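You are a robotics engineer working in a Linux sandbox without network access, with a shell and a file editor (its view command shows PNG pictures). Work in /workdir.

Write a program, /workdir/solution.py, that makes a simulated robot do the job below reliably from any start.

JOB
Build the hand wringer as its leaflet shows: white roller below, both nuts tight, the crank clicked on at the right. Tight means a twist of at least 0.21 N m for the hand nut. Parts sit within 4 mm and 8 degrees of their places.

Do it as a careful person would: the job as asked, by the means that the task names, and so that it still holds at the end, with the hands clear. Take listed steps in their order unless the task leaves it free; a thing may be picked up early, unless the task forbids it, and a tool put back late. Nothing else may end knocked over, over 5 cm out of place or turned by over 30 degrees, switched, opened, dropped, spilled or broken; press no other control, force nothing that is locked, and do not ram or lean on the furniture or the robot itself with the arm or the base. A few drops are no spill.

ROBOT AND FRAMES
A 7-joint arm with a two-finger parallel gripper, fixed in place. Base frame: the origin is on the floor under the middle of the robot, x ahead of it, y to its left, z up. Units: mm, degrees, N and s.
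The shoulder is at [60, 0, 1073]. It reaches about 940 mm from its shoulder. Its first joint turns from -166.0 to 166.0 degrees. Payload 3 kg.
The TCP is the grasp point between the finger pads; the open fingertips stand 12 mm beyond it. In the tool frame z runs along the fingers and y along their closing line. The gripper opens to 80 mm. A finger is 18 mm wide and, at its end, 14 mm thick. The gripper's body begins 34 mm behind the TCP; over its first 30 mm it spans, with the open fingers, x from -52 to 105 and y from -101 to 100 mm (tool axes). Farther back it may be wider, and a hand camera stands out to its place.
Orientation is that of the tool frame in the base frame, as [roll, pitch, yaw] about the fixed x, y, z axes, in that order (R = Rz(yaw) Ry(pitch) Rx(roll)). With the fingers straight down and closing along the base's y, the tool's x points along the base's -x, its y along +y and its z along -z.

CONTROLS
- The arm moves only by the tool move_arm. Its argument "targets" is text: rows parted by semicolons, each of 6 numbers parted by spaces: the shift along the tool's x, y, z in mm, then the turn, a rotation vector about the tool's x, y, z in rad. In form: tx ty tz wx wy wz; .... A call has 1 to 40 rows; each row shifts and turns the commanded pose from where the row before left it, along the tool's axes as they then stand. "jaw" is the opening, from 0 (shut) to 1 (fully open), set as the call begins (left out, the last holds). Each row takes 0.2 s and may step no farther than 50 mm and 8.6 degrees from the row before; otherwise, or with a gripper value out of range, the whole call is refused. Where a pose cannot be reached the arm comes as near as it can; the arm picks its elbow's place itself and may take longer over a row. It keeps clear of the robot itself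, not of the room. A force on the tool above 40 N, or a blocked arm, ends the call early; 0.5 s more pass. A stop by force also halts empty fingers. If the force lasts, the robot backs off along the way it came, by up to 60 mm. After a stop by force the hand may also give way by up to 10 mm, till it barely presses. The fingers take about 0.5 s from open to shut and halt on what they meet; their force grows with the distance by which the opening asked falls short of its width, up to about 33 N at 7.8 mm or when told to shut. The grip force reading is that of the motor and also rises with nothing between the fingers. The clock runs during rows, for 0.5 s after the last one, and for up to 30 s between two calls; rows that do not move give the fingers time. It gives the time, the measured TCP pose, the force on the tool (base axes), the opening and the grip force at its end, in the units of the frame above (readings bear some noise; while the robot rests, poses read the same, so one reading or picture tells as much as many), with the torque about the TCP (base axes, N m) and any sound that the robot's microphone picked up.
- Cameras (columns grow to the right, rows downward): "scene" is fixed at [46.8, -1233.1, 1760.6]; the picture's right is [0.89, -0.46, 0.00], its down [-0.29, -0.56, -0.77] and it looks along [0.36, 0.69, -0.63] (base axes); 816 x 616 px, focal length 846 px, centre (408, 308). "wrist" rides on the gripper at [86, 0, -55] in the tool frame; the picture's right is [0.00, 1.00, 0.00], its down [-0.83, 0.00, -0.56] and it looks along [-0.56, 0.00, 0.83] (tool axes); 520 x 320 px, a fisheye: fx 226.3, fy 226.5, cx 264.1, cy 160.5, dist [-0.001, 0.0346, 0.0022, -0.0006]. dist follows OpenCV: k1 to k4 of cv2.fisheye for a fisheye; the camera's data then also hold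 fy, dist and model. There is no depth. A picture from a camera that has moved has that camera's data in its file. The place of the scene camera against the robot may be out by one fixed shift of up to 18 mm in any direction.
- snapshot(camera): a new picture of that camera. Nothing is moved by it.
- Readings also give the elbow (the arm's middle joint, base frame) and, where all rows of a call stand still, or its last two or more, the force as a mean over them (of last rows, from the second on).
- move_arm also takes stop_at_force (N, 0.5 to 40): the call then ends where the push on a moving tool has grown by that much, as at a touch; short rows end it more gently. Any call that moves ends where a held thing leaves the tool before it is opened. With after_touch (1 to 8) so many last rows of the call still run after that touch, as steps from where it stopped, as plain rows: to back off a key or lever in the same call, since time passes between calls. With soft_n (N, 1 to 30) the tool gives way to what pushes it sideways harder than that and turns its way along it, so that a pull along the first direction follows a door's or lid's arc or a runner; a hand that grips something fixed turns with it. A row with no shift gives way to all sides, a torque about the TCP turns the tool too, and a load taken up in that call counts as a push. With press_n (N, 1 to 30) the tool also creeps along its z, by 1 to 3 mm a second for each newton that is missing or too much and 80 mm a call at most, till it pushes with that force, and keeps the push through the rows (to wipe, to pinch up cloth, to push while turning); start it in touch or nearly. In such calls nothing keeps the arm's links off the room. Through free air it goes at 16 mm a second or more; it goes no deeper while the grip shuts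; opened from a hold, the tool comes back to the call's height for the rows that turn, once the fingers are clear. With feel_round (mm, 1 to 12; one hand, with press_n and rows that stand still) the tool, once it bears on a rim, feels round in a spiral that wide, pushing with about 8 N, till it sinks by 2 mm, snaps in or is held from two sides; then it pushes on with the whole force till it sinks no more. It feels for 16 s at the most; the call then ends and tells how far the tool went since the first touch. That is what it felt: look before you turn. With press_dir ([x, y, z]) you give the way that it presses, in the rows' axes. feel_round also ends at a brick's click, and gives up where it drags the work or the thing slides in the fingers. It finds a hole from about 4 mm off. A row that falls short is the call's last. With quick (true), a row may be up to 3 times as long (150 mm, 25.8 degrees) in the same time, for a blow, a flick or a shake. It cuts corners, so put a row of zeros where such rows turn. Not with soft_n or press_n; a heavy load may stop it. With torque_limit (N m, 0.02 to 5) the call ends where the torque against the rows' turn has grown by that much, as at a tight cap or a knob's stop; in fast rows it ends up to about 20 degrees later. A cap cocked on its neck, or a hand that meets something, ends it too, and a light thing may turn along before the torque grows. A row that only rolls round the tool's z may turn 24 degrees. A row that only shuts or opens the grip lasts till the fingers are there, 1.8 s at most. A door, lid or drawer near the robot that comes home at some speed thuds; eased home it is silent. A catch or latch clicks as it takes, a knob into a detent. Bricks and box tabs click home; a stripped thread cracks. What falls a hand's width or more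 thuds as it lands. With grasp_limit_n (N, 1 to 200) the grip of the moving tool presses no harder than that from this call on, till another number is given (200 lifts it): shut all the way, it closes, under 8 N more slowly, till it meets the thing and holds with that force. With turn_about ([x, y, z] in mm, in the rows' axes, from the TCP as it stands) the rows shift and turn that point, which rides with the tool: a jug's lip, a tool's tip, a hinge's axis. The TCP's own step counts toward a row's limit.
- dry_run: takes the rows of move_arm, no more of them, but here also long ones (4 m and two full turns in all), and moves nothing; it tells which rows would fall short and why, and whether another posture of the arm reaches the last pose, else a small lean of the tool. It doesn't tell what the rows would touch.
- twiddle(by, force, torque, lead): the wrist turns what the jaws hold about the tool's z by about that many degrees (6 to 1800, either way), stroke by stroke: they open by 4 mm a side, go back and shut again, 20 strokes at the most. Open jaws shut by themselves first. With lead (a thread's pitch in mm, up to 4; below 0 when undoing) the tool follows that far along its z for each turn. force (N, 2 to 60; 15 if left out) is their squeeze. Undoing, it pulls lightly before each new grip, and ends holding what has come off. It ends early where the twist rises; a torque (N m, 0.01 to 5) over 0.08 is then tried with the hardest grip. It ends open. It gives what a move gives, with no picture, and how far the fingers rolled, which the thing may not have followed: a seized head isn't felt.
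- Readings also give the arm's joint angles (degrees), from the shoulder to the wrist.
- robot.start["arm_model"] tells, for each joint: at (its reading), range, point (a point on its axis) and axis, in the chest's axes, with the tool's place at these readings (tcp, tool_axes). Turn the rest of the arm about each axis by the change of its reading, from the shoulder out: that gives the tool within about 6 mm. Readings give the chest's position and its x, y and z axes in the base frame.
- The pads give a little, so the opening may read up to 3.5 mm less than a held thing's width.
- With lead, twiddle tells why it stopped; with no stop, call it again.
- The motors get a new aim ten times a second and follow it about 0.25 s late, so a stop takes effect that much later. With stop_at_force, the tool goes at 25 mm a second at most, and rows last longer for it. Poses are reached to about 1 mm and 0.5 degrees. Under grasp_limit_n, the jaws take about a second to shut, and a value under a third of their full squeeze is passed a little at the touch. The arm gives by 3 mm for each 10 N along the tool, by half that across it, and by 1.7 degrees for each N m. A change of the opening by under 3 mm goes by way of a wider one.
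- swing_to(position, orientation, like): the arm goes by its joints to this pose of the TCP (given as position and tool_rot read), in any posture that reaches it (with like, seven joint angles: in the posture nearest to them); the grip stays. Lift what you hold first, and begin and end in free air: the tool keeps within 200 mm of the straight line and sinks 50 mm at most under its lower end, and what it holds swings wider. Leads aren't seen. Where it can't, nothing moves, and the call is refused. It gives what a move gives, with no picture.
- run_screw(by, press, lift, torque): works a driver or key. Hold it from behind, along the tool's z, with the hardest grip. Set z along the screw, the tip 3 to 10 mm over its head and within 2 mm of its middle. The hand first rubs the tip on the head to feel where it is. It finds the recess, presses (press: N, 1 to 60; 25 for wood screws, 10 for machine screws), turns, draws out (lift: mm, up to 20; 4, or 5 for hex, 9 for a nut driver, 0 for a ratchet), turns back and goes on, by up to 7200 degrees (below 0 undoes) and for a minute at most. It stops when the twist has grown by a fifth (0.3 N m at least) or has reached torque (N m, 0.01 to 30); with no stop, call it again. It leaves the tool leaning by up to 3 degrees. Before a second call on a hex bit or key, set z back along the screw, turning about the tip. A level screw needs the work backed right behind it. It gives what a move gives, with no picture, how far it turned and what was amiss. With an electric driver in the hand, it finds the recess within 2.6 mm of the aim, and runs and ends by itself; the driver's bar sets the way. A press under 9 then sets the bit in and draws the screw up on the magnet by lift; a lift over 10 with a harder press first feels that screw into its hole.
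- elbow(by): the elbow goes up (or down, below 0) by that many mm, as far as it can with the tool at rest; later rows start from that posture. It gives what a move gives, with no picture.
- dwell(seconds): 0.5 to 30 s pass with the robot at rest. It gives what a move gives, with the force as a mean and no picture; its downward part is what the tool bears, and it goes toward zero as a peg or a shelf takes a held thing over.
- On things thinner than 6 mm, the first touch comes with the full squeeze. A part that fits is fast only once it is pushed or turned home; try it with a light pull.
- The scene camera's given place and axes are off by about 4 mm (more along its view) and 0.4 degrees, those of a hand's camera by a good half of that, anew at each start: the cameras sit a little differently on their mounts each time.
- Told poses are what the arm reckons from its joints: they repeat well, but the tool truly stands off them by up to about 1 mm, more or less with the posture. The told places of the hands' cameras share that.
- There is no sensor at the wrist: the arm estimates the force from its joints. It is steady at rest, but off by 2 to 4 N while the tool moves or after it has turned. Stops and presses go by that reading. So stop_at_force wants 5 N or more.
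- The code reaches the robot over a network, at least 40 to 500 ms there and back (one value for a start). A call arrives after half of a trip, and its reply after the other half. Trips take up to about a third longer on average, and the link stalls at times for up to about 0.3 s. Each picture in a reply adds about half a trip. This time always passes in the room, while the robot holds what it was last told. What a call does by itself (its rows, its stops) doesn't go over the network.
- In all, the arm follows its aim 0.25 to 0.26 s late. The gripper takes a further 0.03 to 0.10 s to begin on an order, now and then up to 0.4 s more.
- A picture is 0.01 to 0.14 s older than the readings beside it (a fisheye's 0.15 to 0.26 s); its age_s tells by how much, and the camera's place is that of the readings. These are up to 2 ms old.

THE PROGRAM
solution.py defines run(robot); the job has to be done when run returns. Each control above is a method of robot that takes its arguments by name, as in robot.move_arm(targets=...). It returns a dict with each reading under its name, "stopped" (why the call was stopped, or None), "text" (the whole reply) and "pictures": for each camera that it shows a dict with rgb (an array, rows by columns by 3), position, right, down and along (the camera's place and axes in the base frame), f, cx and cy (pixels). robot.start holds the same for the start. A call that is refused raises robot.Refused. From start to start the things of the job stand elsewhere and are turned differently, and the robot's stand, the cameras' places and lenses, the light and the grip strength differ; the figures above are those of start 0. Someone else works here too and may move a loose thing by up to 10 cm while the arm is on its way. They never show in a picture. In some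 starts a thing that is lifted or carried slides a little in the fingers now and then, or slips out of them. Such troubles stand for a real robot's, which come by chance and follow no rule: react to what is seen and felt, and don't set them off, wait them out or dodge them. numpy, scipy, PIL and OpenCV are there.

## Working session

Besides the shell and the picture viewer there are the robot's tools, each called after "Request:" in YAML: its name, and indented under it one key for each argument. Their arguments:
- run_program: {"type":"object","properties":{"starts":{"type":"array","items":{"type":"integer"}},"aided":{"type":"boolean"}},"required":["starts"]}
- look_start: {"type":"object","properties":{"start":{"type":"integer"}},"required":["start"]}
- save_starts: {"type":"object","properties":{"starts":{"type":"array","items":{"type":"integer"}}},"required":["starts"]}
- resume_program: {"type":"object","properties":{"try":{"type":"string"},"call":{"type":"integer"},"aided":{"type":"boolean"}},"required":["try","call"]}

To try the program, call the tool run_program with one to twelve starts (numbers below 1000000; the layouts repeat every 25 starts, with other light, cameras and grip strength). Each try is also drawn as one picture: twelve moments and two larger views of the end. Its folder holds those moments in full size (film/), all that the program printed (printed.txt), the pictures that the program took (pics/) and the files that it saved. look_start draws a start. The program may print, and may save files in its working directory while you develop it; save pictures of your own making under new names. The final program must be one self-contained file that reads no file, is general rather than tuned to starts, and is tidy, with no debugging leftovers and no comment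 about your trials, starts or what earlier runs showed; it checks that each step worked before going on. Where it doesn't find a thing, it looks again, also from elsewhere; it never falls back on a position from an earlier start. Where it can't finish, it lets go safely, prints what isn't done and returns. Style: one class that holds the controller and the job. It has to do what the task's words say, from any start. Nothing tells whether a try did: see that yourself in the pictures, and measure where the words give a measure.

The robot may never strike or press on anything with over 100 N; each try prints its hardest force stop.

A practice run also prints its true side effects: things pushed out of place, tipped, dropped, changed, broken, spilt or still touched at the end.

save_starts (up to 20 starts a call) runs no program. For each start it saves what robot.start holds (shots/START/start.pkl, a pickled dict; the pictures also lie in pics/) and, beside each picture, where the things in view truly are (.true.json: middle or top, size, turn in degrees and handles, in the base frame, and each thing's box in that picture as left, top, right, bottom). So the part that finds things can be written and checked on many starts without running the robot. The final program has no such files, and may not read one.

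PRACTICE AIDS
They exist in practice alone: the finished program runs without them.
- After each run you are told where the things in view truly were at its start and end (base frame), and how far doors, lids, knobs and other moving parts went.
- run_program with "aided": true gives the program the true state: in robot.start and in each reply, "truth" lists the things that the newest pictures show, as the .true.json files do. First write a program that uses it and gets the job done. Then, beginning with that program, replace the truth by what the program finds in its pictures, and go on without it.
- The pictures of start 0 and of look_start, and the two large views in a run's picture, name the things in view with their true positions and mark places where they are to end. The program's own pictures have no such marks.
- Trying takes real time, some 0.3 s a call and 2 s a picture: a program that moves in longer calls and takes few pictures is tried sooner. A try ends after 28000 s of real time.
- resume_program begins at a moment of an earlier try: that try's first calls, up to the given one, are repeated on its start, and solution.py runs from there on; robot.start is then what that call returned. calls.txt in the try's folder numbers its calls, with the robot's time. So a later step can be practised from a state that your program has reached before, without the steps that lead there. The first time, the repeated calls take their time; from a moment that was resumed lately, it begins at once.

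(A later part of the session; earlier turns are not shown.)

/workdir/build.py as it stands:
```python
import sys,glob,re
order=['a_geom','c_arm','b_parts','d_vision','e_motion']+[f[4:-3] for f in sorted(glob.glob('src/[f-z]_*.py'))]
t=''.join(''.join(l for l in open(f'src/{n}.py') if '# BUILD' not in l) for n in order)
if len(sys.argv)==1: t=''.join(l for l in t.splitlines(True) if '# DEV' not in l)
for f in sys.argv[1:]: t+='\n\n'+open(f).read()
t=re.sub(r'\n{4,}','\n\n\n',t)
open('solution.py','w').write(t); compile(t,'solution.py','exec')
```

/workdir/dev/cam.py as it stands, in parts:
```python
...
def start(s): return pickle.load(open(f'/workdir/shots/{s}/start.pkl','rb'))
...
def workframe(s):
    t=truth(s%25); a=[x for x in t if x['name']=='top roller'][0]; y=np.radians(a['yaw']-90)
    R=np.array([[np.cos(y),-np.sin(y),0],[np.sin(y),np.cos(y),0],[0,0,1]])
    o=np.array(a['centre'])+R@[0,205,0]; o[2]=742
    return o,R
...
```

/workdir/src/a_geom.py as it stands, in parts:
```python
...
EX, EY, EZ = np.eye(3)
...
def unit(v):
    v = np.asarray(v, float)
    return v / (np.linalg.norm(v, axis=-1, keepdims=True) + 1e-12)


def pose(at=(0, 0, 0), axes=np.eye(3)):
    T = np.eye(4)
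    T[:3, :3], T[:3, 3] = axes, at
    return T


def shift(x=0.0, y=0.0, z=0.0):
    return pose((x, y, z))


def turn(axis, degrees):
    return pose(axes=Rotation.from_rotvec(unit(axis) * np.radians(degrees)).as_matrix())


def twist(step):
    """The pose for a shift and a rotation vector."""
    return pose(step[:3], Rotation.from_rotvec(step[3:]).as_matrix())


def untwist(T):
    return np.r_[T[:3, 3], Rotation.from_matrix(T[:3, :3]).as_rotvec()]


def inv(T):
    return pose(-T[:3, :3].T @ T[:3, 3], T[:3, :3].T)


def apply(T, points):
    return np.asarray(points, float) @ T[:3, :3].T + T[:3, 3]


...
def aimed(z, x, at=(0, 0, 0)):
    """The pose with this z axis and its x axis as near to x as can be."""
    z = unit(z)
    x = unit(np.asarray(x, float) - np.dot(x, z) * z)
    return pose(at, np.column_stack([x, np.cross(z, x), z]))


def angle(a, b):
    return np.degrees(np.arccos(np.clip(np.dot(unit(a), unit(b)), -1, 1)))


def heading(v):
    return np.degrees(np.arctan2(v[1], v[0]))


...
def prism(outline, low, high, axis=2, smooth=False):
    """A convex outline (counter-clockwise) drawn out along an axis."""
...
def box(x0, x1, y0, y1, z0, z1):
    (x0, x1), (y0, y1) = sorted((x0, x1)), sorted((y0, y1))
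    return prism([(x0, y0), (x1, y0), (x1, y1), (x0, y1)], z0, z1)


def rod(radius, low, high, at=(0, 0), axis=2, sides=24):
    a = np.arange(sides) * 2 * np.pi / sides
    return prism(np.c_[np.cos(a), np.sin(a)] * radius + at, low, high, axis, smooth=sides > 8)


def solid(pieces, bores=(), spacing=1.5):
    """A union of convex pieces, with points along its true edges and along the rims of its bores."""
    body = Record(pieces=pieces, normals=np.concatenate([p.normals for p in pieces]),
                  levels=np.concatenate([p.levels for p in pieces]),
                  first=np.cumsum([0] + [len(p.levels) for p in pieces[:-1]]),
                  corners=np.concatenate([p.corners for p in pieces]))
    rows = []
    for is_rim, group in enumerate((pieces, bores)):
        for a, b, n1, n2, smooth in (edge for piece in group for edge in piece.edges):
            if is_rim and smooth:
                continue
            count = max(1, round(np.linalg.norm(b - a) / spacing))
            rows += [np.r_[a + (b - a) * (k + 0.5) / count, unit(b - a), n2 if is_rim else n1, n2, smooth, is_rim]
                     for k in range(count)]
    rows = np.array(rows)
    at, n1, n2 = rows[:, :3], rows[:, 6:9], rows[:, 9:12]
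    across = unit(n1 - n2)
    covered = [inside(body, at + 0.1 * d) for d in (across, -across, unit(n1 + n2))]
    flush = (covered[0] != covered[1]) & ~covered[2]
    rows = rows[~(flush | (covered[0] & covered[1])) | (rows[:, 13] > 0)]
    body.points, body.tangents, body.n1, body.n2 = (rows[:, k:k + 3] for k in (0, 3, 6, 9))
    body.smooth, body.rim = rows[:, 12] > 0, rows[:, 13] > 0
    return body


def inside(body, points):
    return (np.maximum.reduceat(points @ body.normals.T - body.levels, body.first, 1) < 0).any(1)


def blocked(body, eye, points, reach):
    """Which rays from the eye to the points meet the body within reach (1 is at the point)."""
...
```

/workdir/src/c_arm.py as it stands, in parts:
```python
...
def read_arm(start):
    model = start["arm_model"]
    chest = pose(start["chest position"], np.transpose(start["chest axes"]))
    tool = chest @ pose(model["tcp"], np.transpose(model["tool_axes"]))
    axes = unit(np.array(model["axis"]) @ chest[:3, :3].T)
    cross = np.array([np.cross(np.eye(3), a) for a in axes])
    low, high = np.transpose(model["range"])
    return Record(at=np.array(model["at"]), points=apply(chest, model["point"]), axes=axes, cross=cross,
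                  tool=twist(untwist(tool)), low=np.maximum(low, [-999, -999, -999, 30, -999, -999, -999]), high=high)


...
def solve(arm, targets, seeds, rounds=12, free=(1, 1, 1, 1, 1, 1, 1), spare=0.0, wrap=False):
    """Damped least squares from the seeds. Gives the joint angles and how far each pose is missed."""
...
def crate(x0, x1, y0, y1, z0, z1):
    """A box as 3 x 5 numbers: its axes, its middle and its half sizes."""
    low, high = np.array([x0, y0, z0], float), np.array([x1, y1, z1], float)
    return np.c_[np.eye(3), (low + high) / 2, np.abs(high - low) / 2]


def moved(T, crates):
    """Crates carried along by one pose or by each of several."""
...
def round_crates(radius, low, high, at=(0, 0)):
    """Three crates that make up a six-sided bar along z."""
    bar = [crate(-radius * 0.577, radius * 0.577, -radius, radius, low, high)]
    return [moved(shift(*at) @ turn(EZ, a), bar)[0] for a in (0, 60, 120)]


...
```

View /workdir/v/a.png

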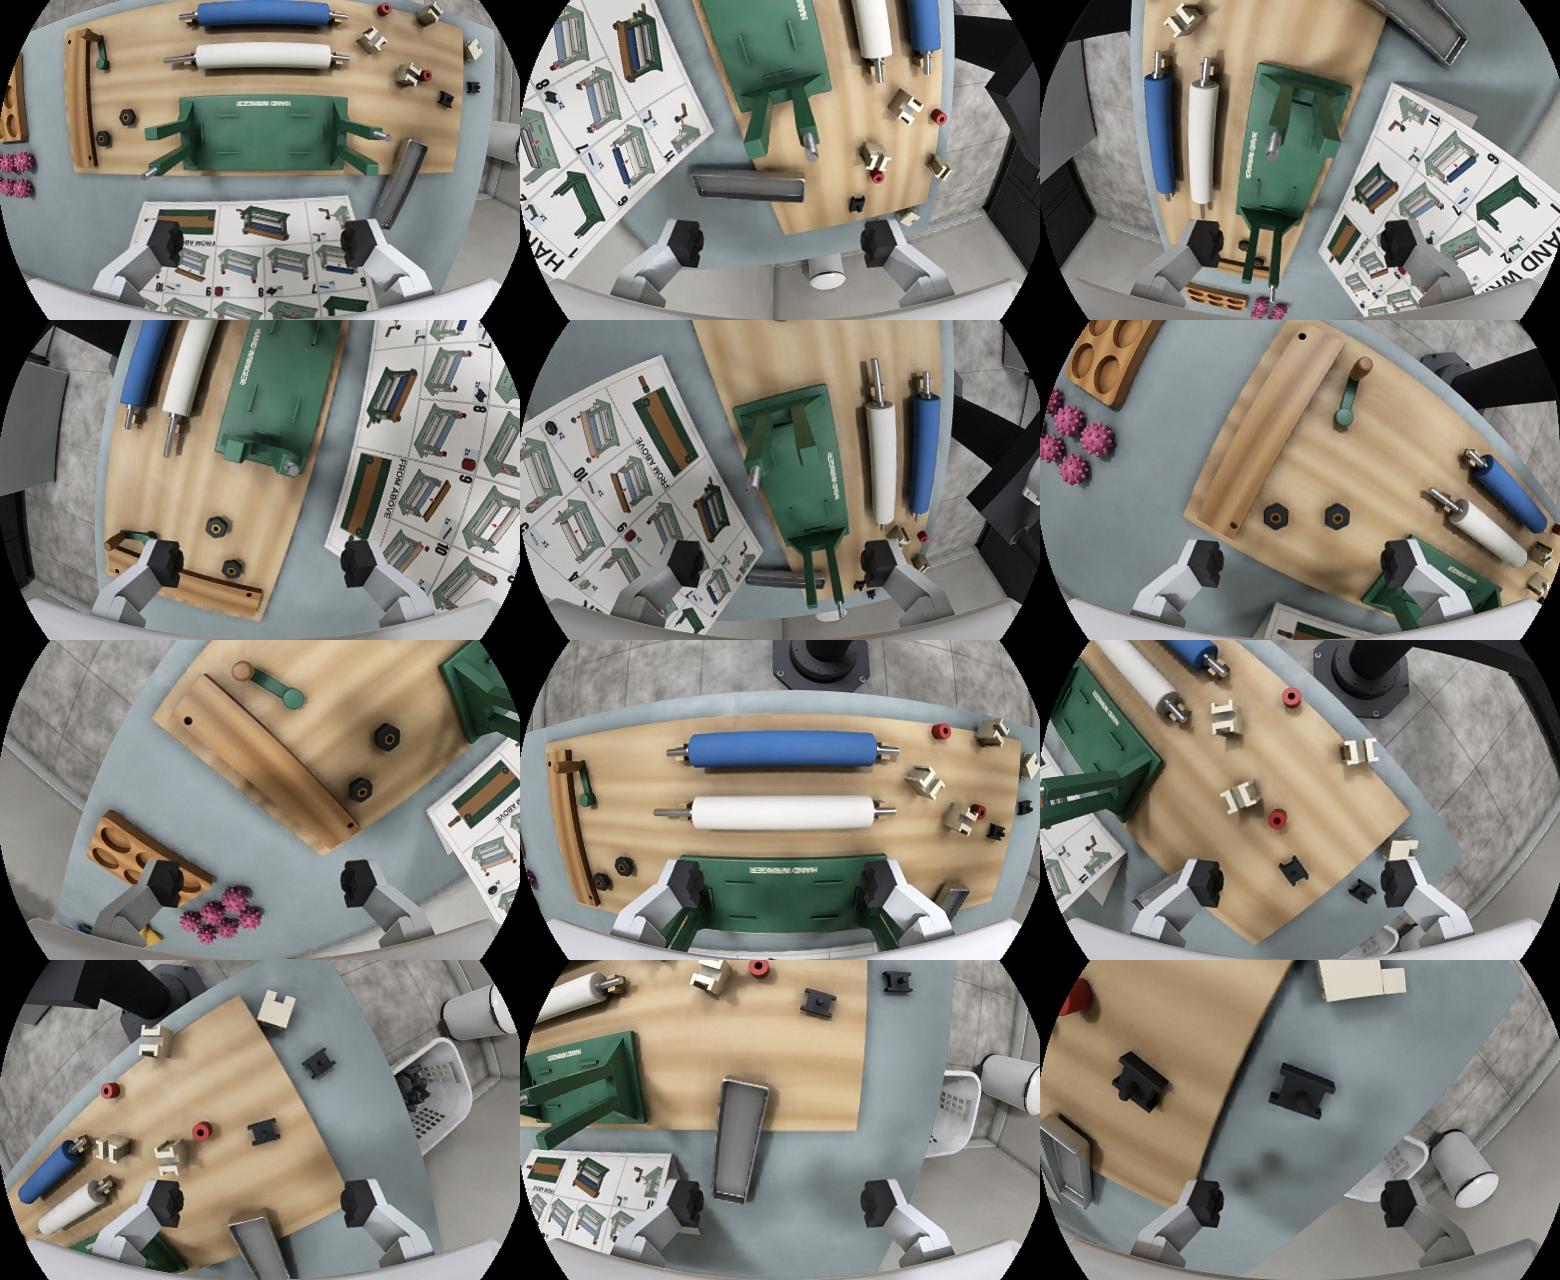

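```bash
cd /workdir && cat > src/b_parts.py <<'EOF'
from c_arm import *  # BUILD


# ---------------------------------------------------------------- the kit
# The frame's axes: x to the right along the rollers, y away from the robot, z up from the board.

POST_X, STUD_Y, POST_TOP, STUD_TOP, SILL, DECK = 125.0, 20.5, 158.0, 187.0, 44.0, 12.0
BLOCK_HIGH, AXLE_HIGH, PAD_THICK, BEAM_THICK, NUT_HIGH, BOARD_THICK = 40.5, 33.5, 12.0, 14.0, 17.0, 12.0
SHAFT_END, HUB_HIGH = 168.0, 18.0
SIDES = (-1, 1)
BOARD_AT = shift(0, -85)

# Ranges of brightness, tint and blueness (logarithms, measured against the wood of the board).
RED = (-9, 9), (0.45, 9), (-9, 9)
GREEN = (-9, 9), (-9, -0.3), (-9, 0.3)
BLUE = (-9, 9), (-0.4, -0.05), (0.48, 9)
BLACK = (-9, -0.6), (-0.09, 0.09), (0.08, 0.45)
WHITE = (-0.3, 9), (-0.055, 0.05), (0.13, 0.36)
STEEL = (-9, 9), (-0.055, 0.05), (0.13, 0.36)
CREAM = (-9, 9), (-0.13, -0.025), (-0.12, 0.17)
WOOD = (-9, 9), (-0.025, 0.2), (-0.4, 0.08)

UPRIGHT, OVER = np.eye(4), turn(EX, 180)
HALF_TURNS = [UPRIGHT, turn(EZ, 180)]
ALL_TURNS = [turn(EZ, a) for a in range(0, 360, 15)]


def grips(at, closing, width, cost=0.0, fitting=0, pitches=range(-180, 180, 10)):
    """Tool poses round one closing line. Up to the pitch `fitting` they serve to build the part in."""
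    down = -EZ if abs(closing[2]) < 0.9 else EX
    return [Record(tool=pose(at) @ turn(closing, pitch) @ aimed(down, np.cross(side * closing, down)), width=width,
                   cost=cost, fitting=bool(fitting) and abs(pitch) <= fitting) for pitch in pitches for side in SIDES]


def kind(name, colour, pieces, crates, bores=(), alike=HALF_TURNS, rests=(UPRIGHT,), holds=(), spot=None):
    """A sort of part. alike: turns that leave it the same; rests: ways to lie; spot: the middle of its colour."""
    size = np.ptp(np.concatenate([piece.corners for piece in pieces]), axis=0)
    spacing = np.clip(size.max() / 60, 1.0, 3.0)
    body = solid(pieces, bores, spacing)
    low = body.corners.min(0)
    cloud = low + size * np.random.default_rng(0).random((1500, 3))
    return Record(name=name, colour=colour, body=body, sketch=solid(pieces, bores, 3.5 * spacing), size=size,
                  middle=low + size / 2, spot=low + size / 2 if spot is None else np.array(spot, float),
                  core=cloud[inside(body, cloud)][:60], crates=np.array(crates), alike=alike, rests=rests, grips=holds)


def frame_kind():
    pieces, crates = [box(-145, 145, -65, 65, 0, DECK)], [crate(-145, 145, -65, 65, 0, DECK)]
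    post = np.array([(13, DECK), (28, DECK), (28, POST_TOP), (15, POST_TOP), (13, POST_TOP - 5)])
    gusset = np.array([(28, DECK), (59, DECK), (28, 56)])
    for s in SIDES:
        x = sorted((s * (POST_X - 8), s * (POST_X + 8)))
        pieces += [box(*x, -13, 13, DECK, SILL), rod(4, POST_TOP, STUD_TOP - 1.5, (s * POST_X, s * STUD_Y), sides=12)]
        crates += [crate(*x, -28, 28, DECK, SILL), crate(s * 121, s * 129, s * 16.5, s * 24.5, POST_TOP, STUD_TOP)]
        for g in SIDES:
            pieces += [prism((outline * (g, 1))[::g], *x, axis=0) for outline in (post, gusset)]
            crates += [crate(*x, g * y0, g * y1, DECK, top)
                       for y0, y1, top in ((13, 28, POST_TOP), (28, 43, 56), (43, 59, 35))]
    return kind("frame", GREEN, pieces, crates)


def block_kind():
    pieces = [box(-8.6, 8.6, -12.5, 12.5, 0, 28.5)]
    for s in SIDES:
        pieces += [box(s * 8.6, s * 12.5, -18, 18, 0, 28.5), box(-8.6, 8.6, s * 5.6, s * 12.5, 28.5, BLOCK_HIGH)]
        pieces += [box(s * 8.6, s * 12.5, g * 5.6, g * 18, 28.5, BLOCK_HIGH) for g in SIDES]
    holds = grips((0, 0, 28), EX, 25, fitting=30) + grips((0, 0, 16), EX, 25, 10) + grips((0, 0, 20), EZ, 40.5, 30)
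    holds += [grip for s in SIDES for grip in grips((s * 9, 0, 24), EY, 36, 10)]
    return kind("bearing block", CREAM, pieces, [crate(-12.5, 12.5, -18, 18, 0, BLOCK_HIGH)], holds=holds,
                rests=(UPRIGHT, turn(EY, 90), turn(EX, 90), OVER))


def pad_kind():
    pieces = [box(-8.6, 8.6, -12.5, 12.5, 0, PAD_THICK), rod(4, PAD_THICK, 25.5, sides=12)]
    pieces += [box(s * 8.6, s * 12.5, -18, 18, 0, PAD_THICK) for s in SIDES]
    holds = grips((0, 0, 13.5), EX, 25, fitting=30) + grips((0, 0, 15.5), EX, 25, 12, fitting=30)
    holds += [grip for at in ((0, 0, -2), (0, 9, 8), (0, -9, 8)) for grip in grips(at, EX, 25, 10)]
    holds += [grip for s in SIDES for z in (-3, 6, 15.5) for grip in grips((s * 11, 0, z), EY, 36, 10)]
    return kind("pressure pad", BLACK, pieces, [crate(-12.5, 12.5, -18, 18, 0, PAD_THICK), crate(-4, 4, -4, 4, 12, 26)],
                rests=(UPRIGHT, turn(EY, 90), turn(EX, 90), turn(EY, 122), turn(EX, 136)), holds=holds, spot=(0, 0, 8))


def buffer_kind():
    flipped = [T @ shift(z=20) @ OVER for T in ALL_TURNS]
    holds = [grip for T in ALL_TURNS[:12] for z, cost in ((16, 0), (4, 0), (10, 5))
             for grip in grips((0, 0, z), T[:3, 0], 22, cost, fitting=180)]
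    return kind("buffer", RED, [rod(11, 0, 20)], round_crates(11, 0, 20), [rod(4.6, 0, 20, sides=12)],
                ALL_TURNS + flipped, (UPRIGHT, turn(EY, 90)), holds)


def nut_kind():
    sixths = ALL_TURNS[::4]
    holds = [grip for T in sixths[:3] for z in (14, 3) for grip in grips((0, 0, z), T[:3, 1], 29, fitting=z > 10)]
    return kind("hand nut", BLACK, [rod(16.7, 5, NUT_HIGH, sides=6), rod(9, 0, 5, sides=12)],
                round_crates(14.5, 0, NUT_HIGH), [rod(4.2, 0, NUT_HIGH, sides=12), rod(6.5, 16.9, NUT_HIGH, sides=16)],
                sixths, (UPRIGHT, OVER, turn(EX, 90)), holds)


def crank_kind():
    pieces = [rod(11, 0, HUB_HIGH), box(0, 64, -6.7, 6.7, 0.01, 7)]
    pieces += [rod(radius, low, high, (56, 0), sides=12) for radius, low, high in ((7.5, 7, 20), (9, 20, 48), (7.5, 48, 58))]
    crates = round_crates(11, 0, HUB_HIGH) + [crate(0, 64, -7, 7, 0, 7), crate(47, 65, -9, 9, 7, 58)]
    made = kind("crank", GREEN, pieces, crates, alike=[UPRIGHT], spot=(4, 0, 9),
                rests=(UPRIGHT, turn(EX, 90), turn(EX, -90)), holds=grips((0, 0, 16), EY, 22, fitting=60))
    made.core = made.core[(made.core[:, 0] < 45) | (made.core[:, 2] < 5)]
    return made


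def pan_kind():
    pieces = [box(-100, 100, -28, 28, 0, 2)]
    for s in SIDES:
        pieces += [box(-100, 100, s * 26.2, s * 28, 2, 20), box(s * 98.2, s * 100, -26.2, 26.2, 2, 20)]
    holds = [grip for x in (0, -25, 25) for grip in grips((x, 0, 17), EY, 56, abs(x), fitting=30)]
    return kind("drain pan", STEEL, pieces, [crate(-100, 100, -28, 28, 0, 20)], holds=holds,
                rests=(UPRIGHT, OVER))


def beam_kind():
    holds = [grip for x in (0, -25, 25) for z in (14, 17) for grip in grips((x, 0, z), EY, 58, abs(x) + z, fitting=30)]
    return kind("top beam", WOOD, [box(-145, 145, -29, 29, 0, BEAM_THICK)], [crate(-145, 145, -29, 29, 0, BEAM_THICK)],
                [rod(5, 0, BEAM_THICK, (s * POST_X, s * STUD_Y), sides=16) for s in SIDES], holds=holds,
                rests=(UPRIGHT, OVER))


def roller_kind(name, colour, end):
    rolls = [turn(EX, a) for a in range(0, 360, 10)]
    pieces = [rod(radius, low, high, axis=0, sides=sides) for radius, low, high, sides in (
        (20, -105, 105, 36), (9, -111.5, -105, 16), (9, 105, 111.5, 16), (5, -142, -111.5, 16), (5, 111.5, end, 16))]
    crates = moved(turn(EY, 90), round_crates(20, -105, 105) + [crate(-5, 5, -5, 5, -142, end)])
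    holds = [grip for x in (0, -20, 20) for grip in grips((x + (end - 142) / 4, 0, 2), EY, 40, abs(x), fitting=30)]
    return kind(name, colour, pieces, crates, alike=HALF_TURNS if end == 142 else [UPRIGHT], holds=holds, spot=(0, 0, 0))


FRAME, PAN, BLOCK, PAD, BUFFER = frame_kind(), pan_kind(), block_kind(), pad_kind(), buffer_kind()
BEAM, NUT, CRANK = beam_kind(), nut_kind(), crank_kind()
WHITE_ROLLER, BLUE_ROLLER = roller_kind("white roller", WHITE, SHAFT_END), roller_kind("blue roller", BLUE, 142)
BOARD = kind("board", WOOD, [box(-440, 440, -165, 165, -BOARD_THICK, 0)], [
    crate(-1500, 1500, -210, 700, -100, -BOARD_THICK), crate(-440, 440, -165, 165, -BOARD_THICK, 0),
    *moved(shift(0, 195, -BOARD_THICK) @ turn(EX, -22), [crate(-290, 300, 0, 100, 0, 300)]),
    *(crate(x - 7, x + 7, y - 12, y + 12, 0, 23) for x in (-POST_X, POST_X) for y in (-45, -120))])
EOF
cat > src/d_vision.py <<'EOF'
from b_parts import *  # BUILD


# ---------------------------------------------------------------- pictures

def camera_pose(picture):
    return twist(untwist(pose(picture["position"], np.column_stack([picture[k] for k in ("right", "down", "along")]))))


def hand_screen(width):
    """What the hand hides from its own camera."""
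    half = width / 2
    finger = np.array([(half + 2, -7), (half + 5, -36), (half + 30, -36), (half + 30, -25), (half + 19, -7)])
    return hull([box(-23, 23, -107, 107, -60, -31.5)]
                + [box(-10.5, 10.5, s * (half - 0.7), s * (half + 17), -8, 13.5) for s in SIDES]
                + [prism((finger * (s, 1))[::s], -13, 13, axis=0) for s in SIDES])


def make_view(picture, eye, tool=None, width=80.0):
    """A picture made ready for use: linear light, colour tones, and the direction of its edges as a double angle."""
    rgb = picture["rgb"].astype(np.float32)
    smooth = cv2.GaussianBlur(rgb, (0, 0), 0.8)
    red, green, blue = np.log(smooth + 8).transpose(2, 0, 1)
    du, dv = (cv2.Sobel(np.log(smooth + 25), -1, *order) / 8 for order in ((1, 0), (0, 1)))
    uu, uv, vv = (du * du).sum(2), (du * dv).sum(2), (dv * dv).sum(2)
    return Record(eye=eye, tool=tool, width=width, focal=np.array([picture["f"], picture.get("fy", picture["f"])]),
                  rgb=picture["rgb"],  # DEV
                  centre=np.array([picture["cx"], picture["cy"]]) - 0.5, size=np.array(rgb.shape[1::-1]),
                  fisheye=picture["dist"] if picture.get("model") == "fisheye" else None,
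                  screens=[] if tool is None else [(hand_screen(width), tool)],
                  light=cv2.GaussianBlur((rgb / 255) ** 2.2, (0, 0), 0.6),
                  tones=np.dstack([green, red - green + 0.6 * (blue - green), blue - green]),
                  wood=np.array([np.median(green), 0.03, -0.25]), masks={},
                  grain=np.dstack([uu - vv, 2 * uv]) / (uu + vv + 0.04 ** 2)[..., None])


def project(view, points):
    q = (points - view.eye[:3, 3]) @ view.eye[:3, :3]
    if view.fisheye is None:
        return view.centre + view.focal * q[..., :2] / np.maximum(q[..., 2:], 1)
    r = np.hypot(q[..., 0], q[..., 1]) + 1e-9
    t = np.arctan2(r, q[..., 2])
    return view.centre + view.focal * q[..., :2] * (t * np.polyval([*view.fisheye[::-1], 1], t * t) / r)[..., None]


def sample(image, pixels, how=cv2.INTER_LINEAR):
    pixels = np.asarray(pixels, np.float32)
    values = cv2.remap(image, pixels.reshape(-1, pixels.shape[-2], 2), None, how)
    return values.reshape(pixels.shape[:-1] + image.shape[2:])


def in_sight(view, points, screens=()):
    """Which points are in the picture and hidden neither by the hand nor by the screens (solid, pose)."""
    pixels = project(view, points)
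    seen = ((pixels > 3) & (pixels < view.size - 4)).all(1)
    if view.fisheye is not None:
        seen &= np.linalg.norm(pixels - view.centre, axis=1) < view.size[0] / 2 - 8
    for body, T in (*view.screens, *screens):
        back = inv(T)
        eye, local = apply(back, view.eye[:3, 3]), apply(back, points[seen])
        seen[seen] = ~blocked(body, eye, local, 1 - 1.5 / np.linalg.norm(local - eye, axis=1))
    return seen


def balance(view, board):
    """Takes the wood of the board as the measure of the picture's colours."""
    points = apply(board, np.mgrid[-430:431:10, -155:156:10, 0:1].reshape(3, -1).T)
    points = points[in_sight(view, points)]
    if len(points) > 30:
        tones = sample(view.tones, project(view, points))
        tones = tones[np.abs(tones[:, 1] - view.wood[1]) < 0.15]
        if len(tones) > 20:
            view.wood = np.median(tones[tones[:, 2] < np.percentile(tones[:, 2], 25) + 0.12], axis=0)
            view.masks.clear()
    return view


def coloured(view, colour):
    """How well each pixel has the colour, from 0 to 1."""
    if colour not in view.masks:
        low, high = (np.transpose(colour) + view.wood).astype(np.float32)
        within = np.minimum(view.tones - low, high - view.tones) / np.float32([0.3, 0.03, 0.06])
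        view.masks[colour] = np.clip(within + 0.5, 0, 1).prod(2)
    return view.masks[colour]


# ---------------------------------------------------------------- fitting a model's edges

def outline(body, T, view, screens=()):
    """The model's visible edge points: their places, pixels, normals in the picture, and which are on a contour."""
    eye = apply(inv(T), view.eye[:3, 3])
    toward = eye - body.points
    front1, front2 = (toward * body.n1).sum(1) > 0, (toward * body.n2).sum(1) > 0
    i = np.flatnonzero(np.where(body.smooth, front1 != front2, front1 | front2))
    i = i[~blocked(body, eye, body.points[i], 1 - 0.5 / np.linalg.norm(toward[i], axis=1))]
    i = i[in_sight(view, apply(T, body.points[i]), screens)]
    points = apply(T, body.points[i])
    pixels = project(view, points)
    along = project(view, points + 0.1 * body.tangents[i] @ T[:3, :3].T) - pixels
    return Record(points=points, pixels=pixels, normals=unit(along[:, ::-1] * (1, -1)),
                  lengths=10 * np.linalg.norm(along, axis=1) * body.lengths[i],
                  contour=(front1 != front2)[i] | body.rim[i])


def slopes(view, points):
    """Pixels per mm along each axis: points x 3 x 2."""
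    return (project(view, points[:, None] + 0.1 * np.eye(3)) - project(view, points)[:, None]) * 10


def edge_offsets(body, T, view, reach, screens=()):
    """Looks for the picture's edge within reach pixels of each edge point.
    Rows: the point, the offset's gradient, the offset and its weight."""
    line = outline(body, T, view, screens)
    if len(line.points) < 3:
        return np.zeros((0, 8))
    steps = np.arange(-reach - 1, reach + 1.01, 0.5)
    across = line.pixels[:, None] + steps[:, None] * line.normals[:, None]
    aside = (line.normals[:, ::-1] * (1, -1))[:, None]
    profile = np.maximum(sum(sample(view.light, across + k * aside, cv2.INTER_CUBIC) for k in (-1, 0, 1)) / 3, 0)
    rise, contrast = (np.linalg.norm(p[:, 2:] - p[:, :-2], axis=2) for p in (profile, 255 * profile ** (1 / 2.2)))
    before, here, after, steps = rise[:, :-2], rise[:, 1:-1], rise[:, 2:], steps[2:-2]
    contrast = contrast[:, 1:-1] * ((here >= before) & (here > after))
    best = np.arange(len(here)), (contrast / (contrast + 25) * np.exp(-0.5 * (steps / (0.7 * reach)) ** 2)).argmax(1)
    offsets = (steps + np.clip(0.25 * (before - after) / np.minimum(before - 2 * here + after, -1e-6), -1, 1))[best]
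    weights = contrast[best] ** 2 / (contrast[best] ** 2 + 8 ** 2) * np.minimum(line.lengths, 3) / 2
    return np.c_[line.points, (slopes(view, line.points) * line.normals[:, None]).sum(2), offsets, weights]


def levers(rows, about):
    """How the offsets change with a shift and a turn of the points, in the axes of a pose."""
    gradient = rows[:, 3:6]
    return np.c_[gradient @ about[:3, :3], np.cross(rows[:, :3] - about[:3, 3], gradient) @ about[:3, :3]]


def robust_step(J, rows, reach, spread, sofar):
    """Least squares that lets stray edges go. spread is how far each unknown may be from where it began."""
    step, offsets = np.zeros(len(spread)), rows[:, 6]
    for width in (0.6, 0.6, 0.4, 0.25, 0.25, 0.25):
        weights = 0.3 * rows[:, 7] / (1 + ((offsets - J @ step) / (width * reach)) ** 2) ** 2
        step = np.linalg.solve((J.T * weights) @ J + np.diag(spread ** -2), J.T @ (weights * offsets) - sofar / spread ** 2)
    return step


def fit(body, T, views, spread, reaches=(4, 3, 2, 1.5), screens=(), about=None):
    """Moves a model onto the edges in the views. spread: mm and degrees, in the axes of the pose `about`."""
    about = pose(apply(T, body.corners.mean(0))) if about is None else about
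    spread, moves = np.r_[spread[:3], np.radians(spread[3:])], np.zeros(6)
    within = inv(about) @ T
    for reach in reaches:
        pivot = about @ twist(moves)
        rows = np.concatenate([edge_offsets(body, pivot @ within, view, reach, screens) for view in views])
        moves += robust_step(levers(rows, pose(pivot[:3, 3], about[:3, :3])), rows, reach, spread, moves)
    return about @ twist(moves) @ within


def calibrate(frame, mount, views, reaches):
    """Fits the frame and the camera's place on the hand together, with the finger pads as known marks."""
    spread, moves = np.array([20, 20, 20, 0.002, 0.002, 0.2, 2, 2, 3, 0.005, 0.005, 0.005]), np.zeros(12)
    half = views[0].width / 2
    pads = solid([box(-8.7, 8.7, s * (half + 1), s * (half + 9.5), -5, 9.55) for s in SIDES], spacing=1.0)
    for reach in reaches:
        all_rows, J = [], []
        for view in views:
            view.eye = view.tool @ mount @ twist(moves[6:])
            rows = edge_offsets(FRAME.body, frame @ twist(moves[:6]), view, reach)
            marks = edge_offsets(pads, view.tool, Record(**{**vars(view), "screens": []}), reach)
            x, y, z = apply(inv(view.tool), marks[:, :3]).T
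            marks = marks[(np.abs(y) > half + 2) & ((x < 8.6) | (z > -4.9)) & (reach < 5)]
            marks[:, 7] *= 2 / len(views)
            all_rows += [rows, marks]
            J += [np.c_[levers(rows, frame), -levers(rows, view.eye)], np.c_[0 * marks[:, :6], -levers(marks, view.eye)]]
        moves += robust_step(np.concatenate(J), np.concatenate(all_rows), reach, spread, moves)
    return frame @ twist(moves[:6]), mount @ twist(moves[6:])


def likeness(sort, T, views, shifts=np.zeros((1, 3)), screens=(), rough=False):
    """How well the views show such a part at the pose (about 0 to 1), for each of several small shifts of it."""
    total, count = np.zeros(len(shifts)), 30.0
    for view in views:
        line = outline(sort.sketch if rough else sort.body, T, view, screens)
        core = apply(T, sort.core[:20] if rough else sort.core)
        core = core[in_sight(view, core, screens)]
        if len(line.points) < 6 or len(core) < 3:
            continue
        shifted = lambda points: project(view, points) + np.tensordot(shifts, slopes(view, points), (1, 1))
        u, v = line.normals.T
        agree = (sample(view.grain, shifted(line.points)) * np.c_[u * u - v * v, 2 * u * v]).sum(2)
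        weights = line.lengths * np.where(line.contour, 1.0, 0.4)
        colour = sample(coloured(view, sort.colour), shifted(core)).mean(1)
        total += (np.maximum(agree, 0) ** (2 if rough else 3) @ weights) * np.minimum(0.3 + colour, 1)
        count += weights.sum()
    return total / count


def sharpness(sort, T, views, screens=()):
    """The share of the model's edges that the views show within a pixel of their place."""
    rows = np.concatenate([edge_offsets(sort.body, T, view, 2, screens) for view in views])
    return rows[:, 7] @ np.exp(-0.5 * (rows[:, 6] / 0.7) ** 2) / (rows[:, 7].sum() + 10)
EOF
python - <<'EOF'
import re
p='/workdir/src/a_geom.py'; t=open(p).read()
t=t.replace('''def solid(pieces, bores=(), spacing=1.5):
    """A union of convex pieces, with points along its true edges and along the rims of its bores."""
    body = Record(pieces=pieces, normals=np.concatenate([p.normals for p in pieces]),
                  levels=np.concatenate([p.levels for p in pieces]),
                  first=np.cumsum([0] + [len(p.levels) for p in pieces[:-1]]),
                  corners=np.concatenate([p.corners for p in pieces]))
    rows = []
''','''def hull(pieces):
    """A union of convex pieces."""
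    return Record(pieces=pieces, normals=np.concatenate([p.normals for p in pieces]),
                  levels=np.concatenate([p.levels for p in pieces]),
                  first=np.cumsum([0] + [len(p.levels) for p in pieces[:-1]]),
                  corners=np.concatenate([p.corners for p in pieces]))


def solid(pieces, bores=(), spacing=1.5):
    """A hull with points along its true edges and along the rims of its bores."""
    body, rows = hull(pieces), []
''')
t=t.replace('''            count = max(1, round(np.linalg.norm(b - a) / spacing))
            rows += [np.r_[a + (b - a) * (k + 0.5) / count, unit(b - a), n2 if is_rim else n1, n2, smooth, is_rim]
                     for k in range(count)]
    rows = np.array(rows)
''','''            length = np.linalg.norm(b - a)
            count = max(1, round(length / spacing))
            traits = np.r_[(b - a) / length, n2 if is_rim else n1, n2, smooth, is_rim, length / count]
            rows.append(np.c_[a + np.outer(np.arange(count) + 0.5, b - a) / count, np.tile(traits, (count, 1))])
    rows = np.concatenate(rows)
''')
t=t.replace("body.smooth, body.rim = rows[:, 12] > 0, rows[:, 13] > 0","body.smooth, body.rim, body.lengths = rows[:, 12] > 0, rows[:, 13] > 0, rows[:, 14]")
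open(p,'w').write(t)
EOF
cat dev/f6.py dev/f4.py | head -50; cd src && time python -c "
from d_vision import *
for k in (FRAME,PAN,BLOCK,PAD,BUFFER,BEAM,NUT,CRANK,WHITE_ROLLER,BOARD): print(k.name,len(k.body.points),len(k.sketch.points),len(k.body.levels),len(k.core),len(k.grips))"
```

```text
from fitdev import *
import glob, fitdev
runs={}
for p in sorted(glob.glob('../runs/00[67]_start*')):
    n=int(p.split('start')[1]); runs[n]=loadrun(p,n)
def fing(d): return [box(-8.7,8.7,s*(40+d.a),s*(40+d.b),d.z0,d.z1) for s in(1,-1)],[]
sol=fitdev.solid
def solid2(*a,**k):
    b=sol(*a,**k); y=np.abs(b.points[:,1]); keep=(y>y.min()+.8)&~((b.points[:,0]>8.6)&(b.points[:,2]<b.points[:,2].min()+.01))
    for key in 'points tangents n1 n2 smooth rim'.split(): setattr(b,key,getattr(b,key)[keep])
    return b
fitdev.solid=solid2
cases=[];fx={}
for n,(V,T,f) in runs.items():
    vs=[]
    for v in V[:11]:
        v2=Record(**vars(v)); v2.told=inv(v.tool)@v.told; v2.free=np.ones_like(v.free); vs.append(v2)
    fx[n]=f; cases.append(Record(T=np.eye(4),views=vs,key=n,prior=(1e-3,)*3+(1e-5,)*3))
d=dict(a=1,b=9,z0=-6,z1=9.5)
bundle(fing,d,['b','z0','z1'],cases,fx,reaches=(4,3,3,2),spacing=1,calib=False)
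for c in cases: c.prior=(3,3,3,1e-5,1e-5,1e-5)
bundle(fing,d,['b','z0','z1'],cases,fx,reaches=(3,3,2,1.5),spacing=1,calib=False)
for c in cases: print(c.key,c.T[:3,3],'frame z',runs[c.key][1][2,3].round(2),(runs[c.key][1][2,3]+c.T[2,3]).round(2),c.views[0].width)
print(np.mean([c.T[:3,3] for c in cases],0))
from fitdev import *
runs={n:loadrun(f'../runs/006_start{n}',n) for n in (6,9,15)}
fx={n:r[2] for n,r in runs.items()}
S=pickle.load(open('../runs/005_start12/shots.pkl','rb'))
V12=[mkview(S[i]) for i in range(10,22)]
c=Record(T=pose((434,392,742))@turn(EZ,-45),views=V12[:9],key=12,prior=(5,5,5,.002,.002,.1)); f={12:np.eye(4)}
bundle(mkframe,dict(FR),[],[c],f,spacing=3,reaches=(8,6,4,3,2,1.5)); fx.update(f); runs[12]=(V12,c.T,f[12])
for v in V12: v.name='cal'
cases=[Record(T=T.copy(),views=[v for v in V if v.name in('cal','survey')],key=n,prior=(5,5,5,.002,.002,.1)) for n,(V,T,_) in runs.items()]
d=dict(FR); bundle(mkframe,d,'bx by x0 x1 y0 y1 top sill gz gy sx sy sr st cy cz ry0 ry1 rz ex0 ex1'.split(),cases,fx,spacing=3,reaches=(3,2,2,1.5))
for c in cases: print(c.key,show(c.T),show(fx[c.key]))
def roller(d): return [rod(d.r,-d.l,d.l,axis=0,sides=48),rod(d.cr,d.l,d.cl,axis=0),rod(d.cr,-d.cl,-d.l,axis=0),rod(d.s,d.cl,d.e,axis=0),rod(d.s,-d.e0,-d.cl,axis=0)],[]
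d=dict(r=20,l=105,cr=9,cl=111,s=5,e=168,e0=142)
rc=[Record(T=c.T@shift(0,-130,23),views=c.views,key=c.key,prior=(1,1,1,.001,.005,.005)) for c in cases]
b=bundle(roller,d,list(d),rc,fx,reaches=(5,4,3,3,2,2,1.5),spacing=2,calib=False)
for c,k in zip(cases,rc): print(show(inv(c.T)@k.T))
T=rc[-1].T
ims=[overlay(V12[9],[(b,T)],apply(T,[130,0,0]),90,320),overlay(V12[10],[(b,T)],apply(T,[130,0,0]),90,320)]
for n in (9,15):
    for v in runs[n][0]:
        if v.name=='hand nut': ims.append(overlay(v,[],np.array(v.thing['centre']),45,320,.45))
a=np.hstack(ims[:5])
rows=[np.hstack([v.rgb for v in [v for v in runs[n][0] if v.name=='survey'][1::2]]) for n in (6,9,15)]
C.sheet([a]+rows,1,'../v/a.png')
frame 1904 596 94 60 0
drain pan 724 216 30 60 216
bearing block 916 260 54 60 360
pressure pad 652 192 32 60 792
buffer 672 216 26 60 2592
top beam 548 204 6 60 432
hand nut 600 170 22 60 432
crank 1323 390 74 25 72
white roller 3248 1080 110 60 216
board 1628 464 6 60 0
real	0m1.293s
user	0m1.621s
sys	0m0.073s
```

```bash
cd /workdir && sed -i "s/'d_vision','e_motion'/'d_vision','d_search','e_motion'/" build.py && cat > src/d_search.py <<'EOF'
from d_vision import *  # BUILD


# ---------------------------------------------------------------- finding things

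CELL = 2.5
PLAN = np.dstack(np.meshgrid(np.arange(-640, 640, CELL), np.arange(-225, 290, CELL)))


def silhouette(view, body, T):
    mask = np.zeros(view.size[::-1], np.uint8)
    for piece in body.pieces:
        pixels = np.clip(project(view, apply(T, piece.corners)), -4000, 4000)
        cv2.fillConvexPoly(mask, cv2.convexHull((pixels * 8).astype(np.int32)), 1, shift=3)
    return mask


def green_patch(view):
    green = coloured(view, GREEN) > 0.5
    labels = ndimage.label(ndimage.binary_dilation(ndimage.binary_opening(green), iterations=2))[0]
    sizes = np.bincount(labels[green], minlength=2)
    return (green & (labels == sizes[1:].argmax() + 1)).astype(np.uint8)


def find_frame(views):
    """A rough pose of the frame from its green outline, and how well that matches (0 to 1)."""
    shown = [(view, patch) for view in views for patch in [green_patch(view)] if patch.sum() > 500]
    if not shown:
        return None, 0.0

    def match(T):
        masks = [(silhouette(view, FRAME.body, T), patch) for view, patch in shown]
        return np.mean([cv2.countNonZero(a & b) / cv2.countNonZero(a | b) for a, b in masks])

    def blot(mask):
        moments = cv2.moments(mask)
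        return moments["m00"] + 1, np.array([moments["m10"], moments["m01"]]) / (moments["m00"] + 1)

    guesses = []
    for (view, patch), yaw in itertools.product(shown, range(0, 180, 15)):
        area, centre = blot(patch)
        pixel, distance = centre.copy(), 190 * view.focal[0] / np.sqrt(area)
        for _ in range(4):
            at = apply(view.eye, distance * unit(np.r_[(pixel - view.centre) / view.focal, 1]))
            T = pose(at - 30 * EZ) @ turn(EZ, yaw)
            its_area, its_centre = blot(silhouette(view, FRAME.body, T))
            pixel, distance = pixel + centre - its_centre, distance * np.sqrt(its_area / area)
        guesses.append(T)
    best = max(guesses, key=match)
    ways = aimed(best[:3, 3] - shown[0][0].eye[:3, 3], shown[0][0].eye[:3, 0])[:3, :3].T * [[1], [1], [3]]
    for step in np.repeat([16, 8, 4, 2, 1], 6):
        best = max([best] + [T for s in SIDES for T in (best @ turn(EZ, s * step / 2),
                                                         *(pose(s * step * way) @ best for way in ways))], key=match)
    return best, match(best)


def ground(points):
    """The height of the table, the board or the frame's deck under points (board's axes)."""
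    x, y = np.abs(points[..., 0]), points[..., 1]
    return BOARD_THICK * (((x < 440) & (np.abs(y) < 165)) - 1.0) + DECK * ((x < 145) & (np.abs(y + BOARD_AT[1, 3]) < 65))


def overhead(sort, board, views):
    """The sort's colour, the edges and their strength as seen from straight above, at the height of such a part."""
    long = sort.size[0] > 150
    level = ndimage.gaussian_filter(ground(PLAN), 20 if long else 3) + (min(sort.size[2], 23) if long else sort.spot[2])
    points = apply(board, np.dstack([PLAN, level]))
    total, weights = 0.0, 0.1
    for view in views:
        pixels = project(view, points)
        colour = coloured(view, sort.colour)
        if sort.colour in (GREEN, BLACK):
            colour = colour * (1 - cv2.dilate(green_patch(view) & cv2.dilate(
                silhouette(view, FRAME.body, board @ inv(BOARD_AT)), np.ones((15, 15))), np.ones((5, 5))))
        few = points[::3, ::3]
        seen = cv2.erode(in_sight(view, few.reshape(-1, 3)).reshape(few.shape[:2]).astype(np.float32), np.ones((3, 3)))
        weight = cv2.resize(seen * (300 / np.linalg.norm(few - view.eye[:3, 3], axis=2).clip(250)) ** 5, level.shape[::-1])
        flat = sample(view.tones, pixels) * np.float32([1, 1, 2])
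        total += weight[..., None] * np.dstack([sample(colour, pixels), grain(flat, 0.05),
                                                np.linalg.norm(sample(view.grain, pixels), axis=2)])
        weights += weight[..., None]
    return (total / weights).astype(np.float32).transpose(2, 0, 1)


def likely_places(sort, board, views, count, near=None):
    """Where such parts may be, best first: x and y on the board and, for long parts, their heading."""
    colour, along, oblique, busy = overhead(sort, board, views)
    if sort.size[0] > 150:
        half = sort.size[:2] / 2 if sort.size[1] > 50 else np.array([105.0, 20.0])
        grid = np.dstack(np.meshgrid(*[np.arange(-64, 65) * CELL] * 2))
        scores = []
        for yaw in np.radians(np.arange(0, 180, 3)):
            out = np.abs(grid @ [[np.cos(yaw), -np.sin(yaw)], [np.sin(yaw), np.cos(yaw)]]) - half
            rim = np.exp(-0.5 * (out.max(2) / 3) ** 2) * np.where(out[..., 0] > out[..., 1], 2, -1)
            face, halo = out.max(2) < 0, np.abs(out.max(2) - 12) < 8
            spread = lambda image, kernel: cv2.filter2D(image, -1, np.float32(kernel), borderType=cv2.BORDER_CONSTANT)
            edges = spread(np.float32(along * np.cos(2 * yaw) + oblique * np.sin(2 * yaw)), rim / np.abs(rim).sum())
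            scores.append((edges + 0.1).clip(0) * spread(colour, face / face.sum() - 0.3 * halo / halo.sum()))
        score, yaws = np.max(scores, 0), 3.0 * np.argmax(scores, 0)
    else:
        blur = lambda image, mm: cv2.GaussianBlur(image, (0, 0), mm / CELL)
        score, yaws = (blur(colour, 7) - 0.9 * blur(colour, 20)) * blur(busy, 12), None
    peaks = (score == ndimage.maximum_filter(score, 11)) & (score > 0.012)
    if near is not None:
        peaks &= np.linalg.norm(PLAN - apply(inv(board), near[0])[:2], axis=2) < near[1]
    cells = sorted(map(tuple, np.argwhere(peaks)), key=lambda cell: -score[cell])[:count]
    return [(PLAN[cell], None if yaws is None else yaws[cell]) for cell in cells if score[cell] > 0.15 * score[cells[0]]]


def stances(sort, place, yaw):
    """The ways a part may lie at a place, flat or tipped over the board's edge: pose (board's axes) and oddness."""
    beyond = np.abs(place) - (440, 165)
    outward = np.eye(3)[beyond.argmax()] * np.sign(place[beyond.argmax()])
    if yaw is not None:
        beyond += np.abs([np.cos(np.radians(yaw)), np.sin(np.radians(yaw))]) * 20
    alike, known = np.array(sort.alike)[:, :3, :3], np.zeros((1, 3, 3))
    for (odd, rest), spin in itertools.product(enumerate(sort.rests), range(0, 360, 15) if yaw is None else (yaw, yaw + 180)):
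        flat = turn(EZ, spin) @ rest
        if np.einsum("nij,ij->n", known, flat[:3, :3]).max() > 2.99:
            continue
        known = np.concatenate([known, flat[:3, :3] @ alike])
        tip = np.degrees(np.arcsin(min(0.55, BOARD_THICK / np.ptp(apply(flat, sort.body.corners) @ outward))))
        for share in (0, 1, 1.6) if -14 < beyond.max() < sort.size.max() / 2 + 8 else (0,):
            T = turn(np.cross(EZ, outward), share * tip) @ flat
            T = pose(np.r_[place, 0] - apply(T, sort.spot)) @ T
            points = apply(T, sort.sketch.points)
            under = ground(points) if share else ground(np.r_[place, 0] + np.outer((-8, 8), outward))
            for lift in [(under - points[:, 2]).max()] if share else np.unique(under) - points[:, 2].min():
                yield shift(z=lift) @ T, bool(share), min(odd, 2) + 0.5 * bool(share)


def best_views(views, point, screens, count=3):
    views = [view for view in views if in_sight(view, point[None], screens)[0]]
    return sorted(views, key=lambda view: np.linalg.norm(view.eye[:3, 3] - point))[:count]


def recognise(sort, board, views, place, yaw, screens=()):
    """The best reading of a place as a part of this sort."""
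    views = best_views(views, apply(board, np.r_[place, ground(place) + 15]), screens)
    best = Record(kind=sort, pose=None, score=0.0, tipped=False)
    if not views:
        return best
    step = np.linalg.norm(views[0].eye[:3, 3] - apply(board, np.r_[place, 15])) / 150
    shifts = np.mgrid[-8:8.1:step, -8:8.1:step, 0:1].reshape(3, -1).T
    guesses = []
    for T, tipped, odd in stances(sort, place, yaw):
        scores = likeness(sort, board @ T, views, shifts, screens, rough=True) * 0.96 ** odd
        guesses.append((scores.max(), pose(shifts[scores.argmax()]) @ board @ T, tipped, odd))
    for _, T, tipped, odd in sorted(guesses, key=lambda guess: -guess[0])[:6]:
        spread = (5, 5, 4, 10, 10, 15) if tipped else (5, 5, 3 if yaw is not None else 1.5, 0.3, 0.3, 15)
        T = fit(sort.body, T, views, spread, (3, 2, 1.5) if yaw is None else (7, 5, 3, 2, 1.5), screens)
        score = rating(sort, T, views, screens) * 0.96 ** odd
        if score > best.score:
            best = Record(kind=sort, pose=T, score=score, tipped=tipped)
    return best


def rating(sort, T, views, screens=()):
    return likeness(sort, T, views, screens=screens)[0] * sharpness(sort, T, views, screens)
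EOF
python - <<'EOF'
p='/workdir/src/d_vision.py'; t=open(p).read()
t=t.replace('''    du, dv = (cv2.Sobel(np.log(smooth + 25), -1, *order) / 8 for order in ((1, 0), (0, 1)))
    uu, uv, vv = (du * du).sum(2), (du * dv).sum(2), (dv * dv).sum(2)
''','')
t=t.replace('''masks={},
                  grain=np.dstack([uu - vv, 2 * uv]) / (uu + vv + 0.04 ** 2)[..., None])''','''masks={}, grain=grain(np.log(smooth + 25), 0.04))''')
t=t.replace('''def make_view(''','''def grain(image, faint):
    """The direction of the edges as cosine and sine of the double angle, fading for faint edges."""
    du, dv = (cv2.Sobel(image, -1, *order) / 8 for order in ((1, 0), (0, 1)))
    uu, uv, vv = (du * du).sum(2), (du * dv).sum(2), (dv * dv).sum(2)
    return np.dstack([uu - vv, 2 * uv]) / (uu + vv + faint ** 2)[..., None]


def make_view(''').replace("linear light, colour tones, and the direction of its edges as a double angle.","linear light, colour tones and edges.")
open(p,'w').write(t)
EOF
cat > dev/off.py <<'EOF'
import sys; sys.path.insert(0,'/workdir/src')
from d_search import *
import pickle, glob, os, cam as C
np.set_printoptions(suppress=True,linewidth=200,precision=2)
def show(T): return np.round(np.r_[T[:3,3],Rotation.from_matrix(T[:3,:3]).as_euler('xyz',degrees=True)],2)
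def overlay(v,items,centre,w,px=400,gamma=.6):
    centre=np.asarray(centre,float); d=unit(centre-v.eye[:3,3]); L=np.linalg.norm(centre-v.eye[:3,3])
    ex=unit(np.cross(v.eye[:3,1] if abs(d[2])>.95 else -EZ,d)); ey=np.cross(d,ex)
    a=(np.arange(px)+.5)*w/px-w/2
    uv=project(v,centre+a[None,:,None]*ex+a[:,None,None]*ey).astype(np.float32)
    im=cv2.remap(v.rgb,uv[...,0],uv[...,1],cv2.INTER_CUBIC); im=(255*(im/255.)**gamma).astype(np.uint8)
    for body,T in items:
        q=outline(body,T,v).points-v.eye[:3,3]
        q=q[q@d>1]
        for x,y in ((np.c_[q@ex,q@ey]/(q@d)[:,None]*L+w/2)*px/w).astype(int):
            if 0<=x<px-1 and 0<=y<px-1: im[y:y+1+(px>250),x:x+1+(px>250)]=(255,0,255)
    return im
KINDS={'drain pan':PAN,'bearing block':BLOCK,'pressure pad':PAD,'buffer':BUFFER,'top beam':BEAM,'hand nut':NUT,'crank':CRANK,'drive roller':WHITE_ROLLER,'top roller':BLUE_ROLLER}
def load(path):
    n=int(path.split('start')[1]); D=pickle.load(open(path+'/shots.pkl','rb')); V=[]
    for s in D['shots']:
        tool=pose(s['p'],s['R']); v=make_view(s['pic'],camera_pose(s['pic']),tool,s['width']); v.name=s['name']; v.thing=s.get('thing'); V.append(v)
    told=inv(V[0].tool)@V[0].eye
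    o,R=C.workframe(n); cal=[v for v in V if v.name=='cal']
    F,mount=calibrate(pose(o,R),told,cal,(10,8,6,4,3,2,1.5))
    for v in V: v.eye=v.tool@mount; balance(v,F@BOARD_AT)
    return Record(n=n,V=V,F=F,F0=pose(o,R),mount=mount,told=told,truth=D['truth'],start=D['start'])
RUNS=sorted(glob.glob('/workdir/runs/00[67]_start*'))
EOF
cat > dev/g2.py <<'EOF'
from off import *
for s in range(25):
    st=C.start(s); p=st['pictures']['scene']; v=make_view(p,camera_pose(p)); t=time.time()
    T,m=find_frame([v]); o,R=C.workframe(s)
    e=show(inv(pose(o,R))@T); print(s,e[:3],(e[5]+90)%180-90,round(m,2),round(time.time()-t,1))
EOF
cd dev && python g2.py
```

```text
0 [-48.36  25.63 -57.17] 1.0 0.92 0.2
1 [ -8.21  15.19 -48.89] 0.0 0.93 0.2
2 [-28.17  -3.46 -33.99] 1.0 0.92 0.2
3 [-33.64  16.86 -34.73] 0.5 0.9 0.2
4 [-33.66   4.66 -41.63] 0.5 0.92 0.2
5 [ -7.6   11.31 -34.94] 0.5 0.92 0.2
6 [ 20.62  35.64 -23.87] -0.5 0.89 0.2
7 [-35.71  30.84 -36.64] 1.5 0.85 0.2
8 [ -8.95  16.59 -20.91] 1.0 0.9 0.2
9 [ 36.48  24.61 -19.52] -2.0 0.9 0.2
10 [ -6.45  16.93 -10.83] 0.0 0.89 0.2
11 [ 16.62  16.87 -30.45] -1.0 0.93 0.2
12 [ -7.73  15.9  -36.55] 0.5 0.91 0.2
13 [ 40.86  25.66 -29.72] -0.5 0.89 0.2
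14 [-34.6   22.06 -18.29] 1.5 0.84 0.2
15 [-26.68  24.91 -38.21] 0.0 0.91 0.2
16 [-41.5   25.71 -45.17] 0.0 0.92 0.2
17 [ 32.29   6.71 -37.98] 0.0 0.93 0.2
18 [-25.46   8.18 -25.03] 0.0 0.9 0.3
19 [-30.62  43.84 -33.26] 1.0 0.89 0.3
20 [-31.43   3.11 -35.82] 0.5 0.93 0.3
21 [  5.83  36.92 -32.47] -1.0 0.89 0.3
22 [ 47.08  20.57 -34.32] -1.0 0.87 0.3
23 [-36.45  29.75 -29.47] 1.0 0.89 0.3
24 [-29.45  10.77 -27.59] 0.0 0.93 0.4
```

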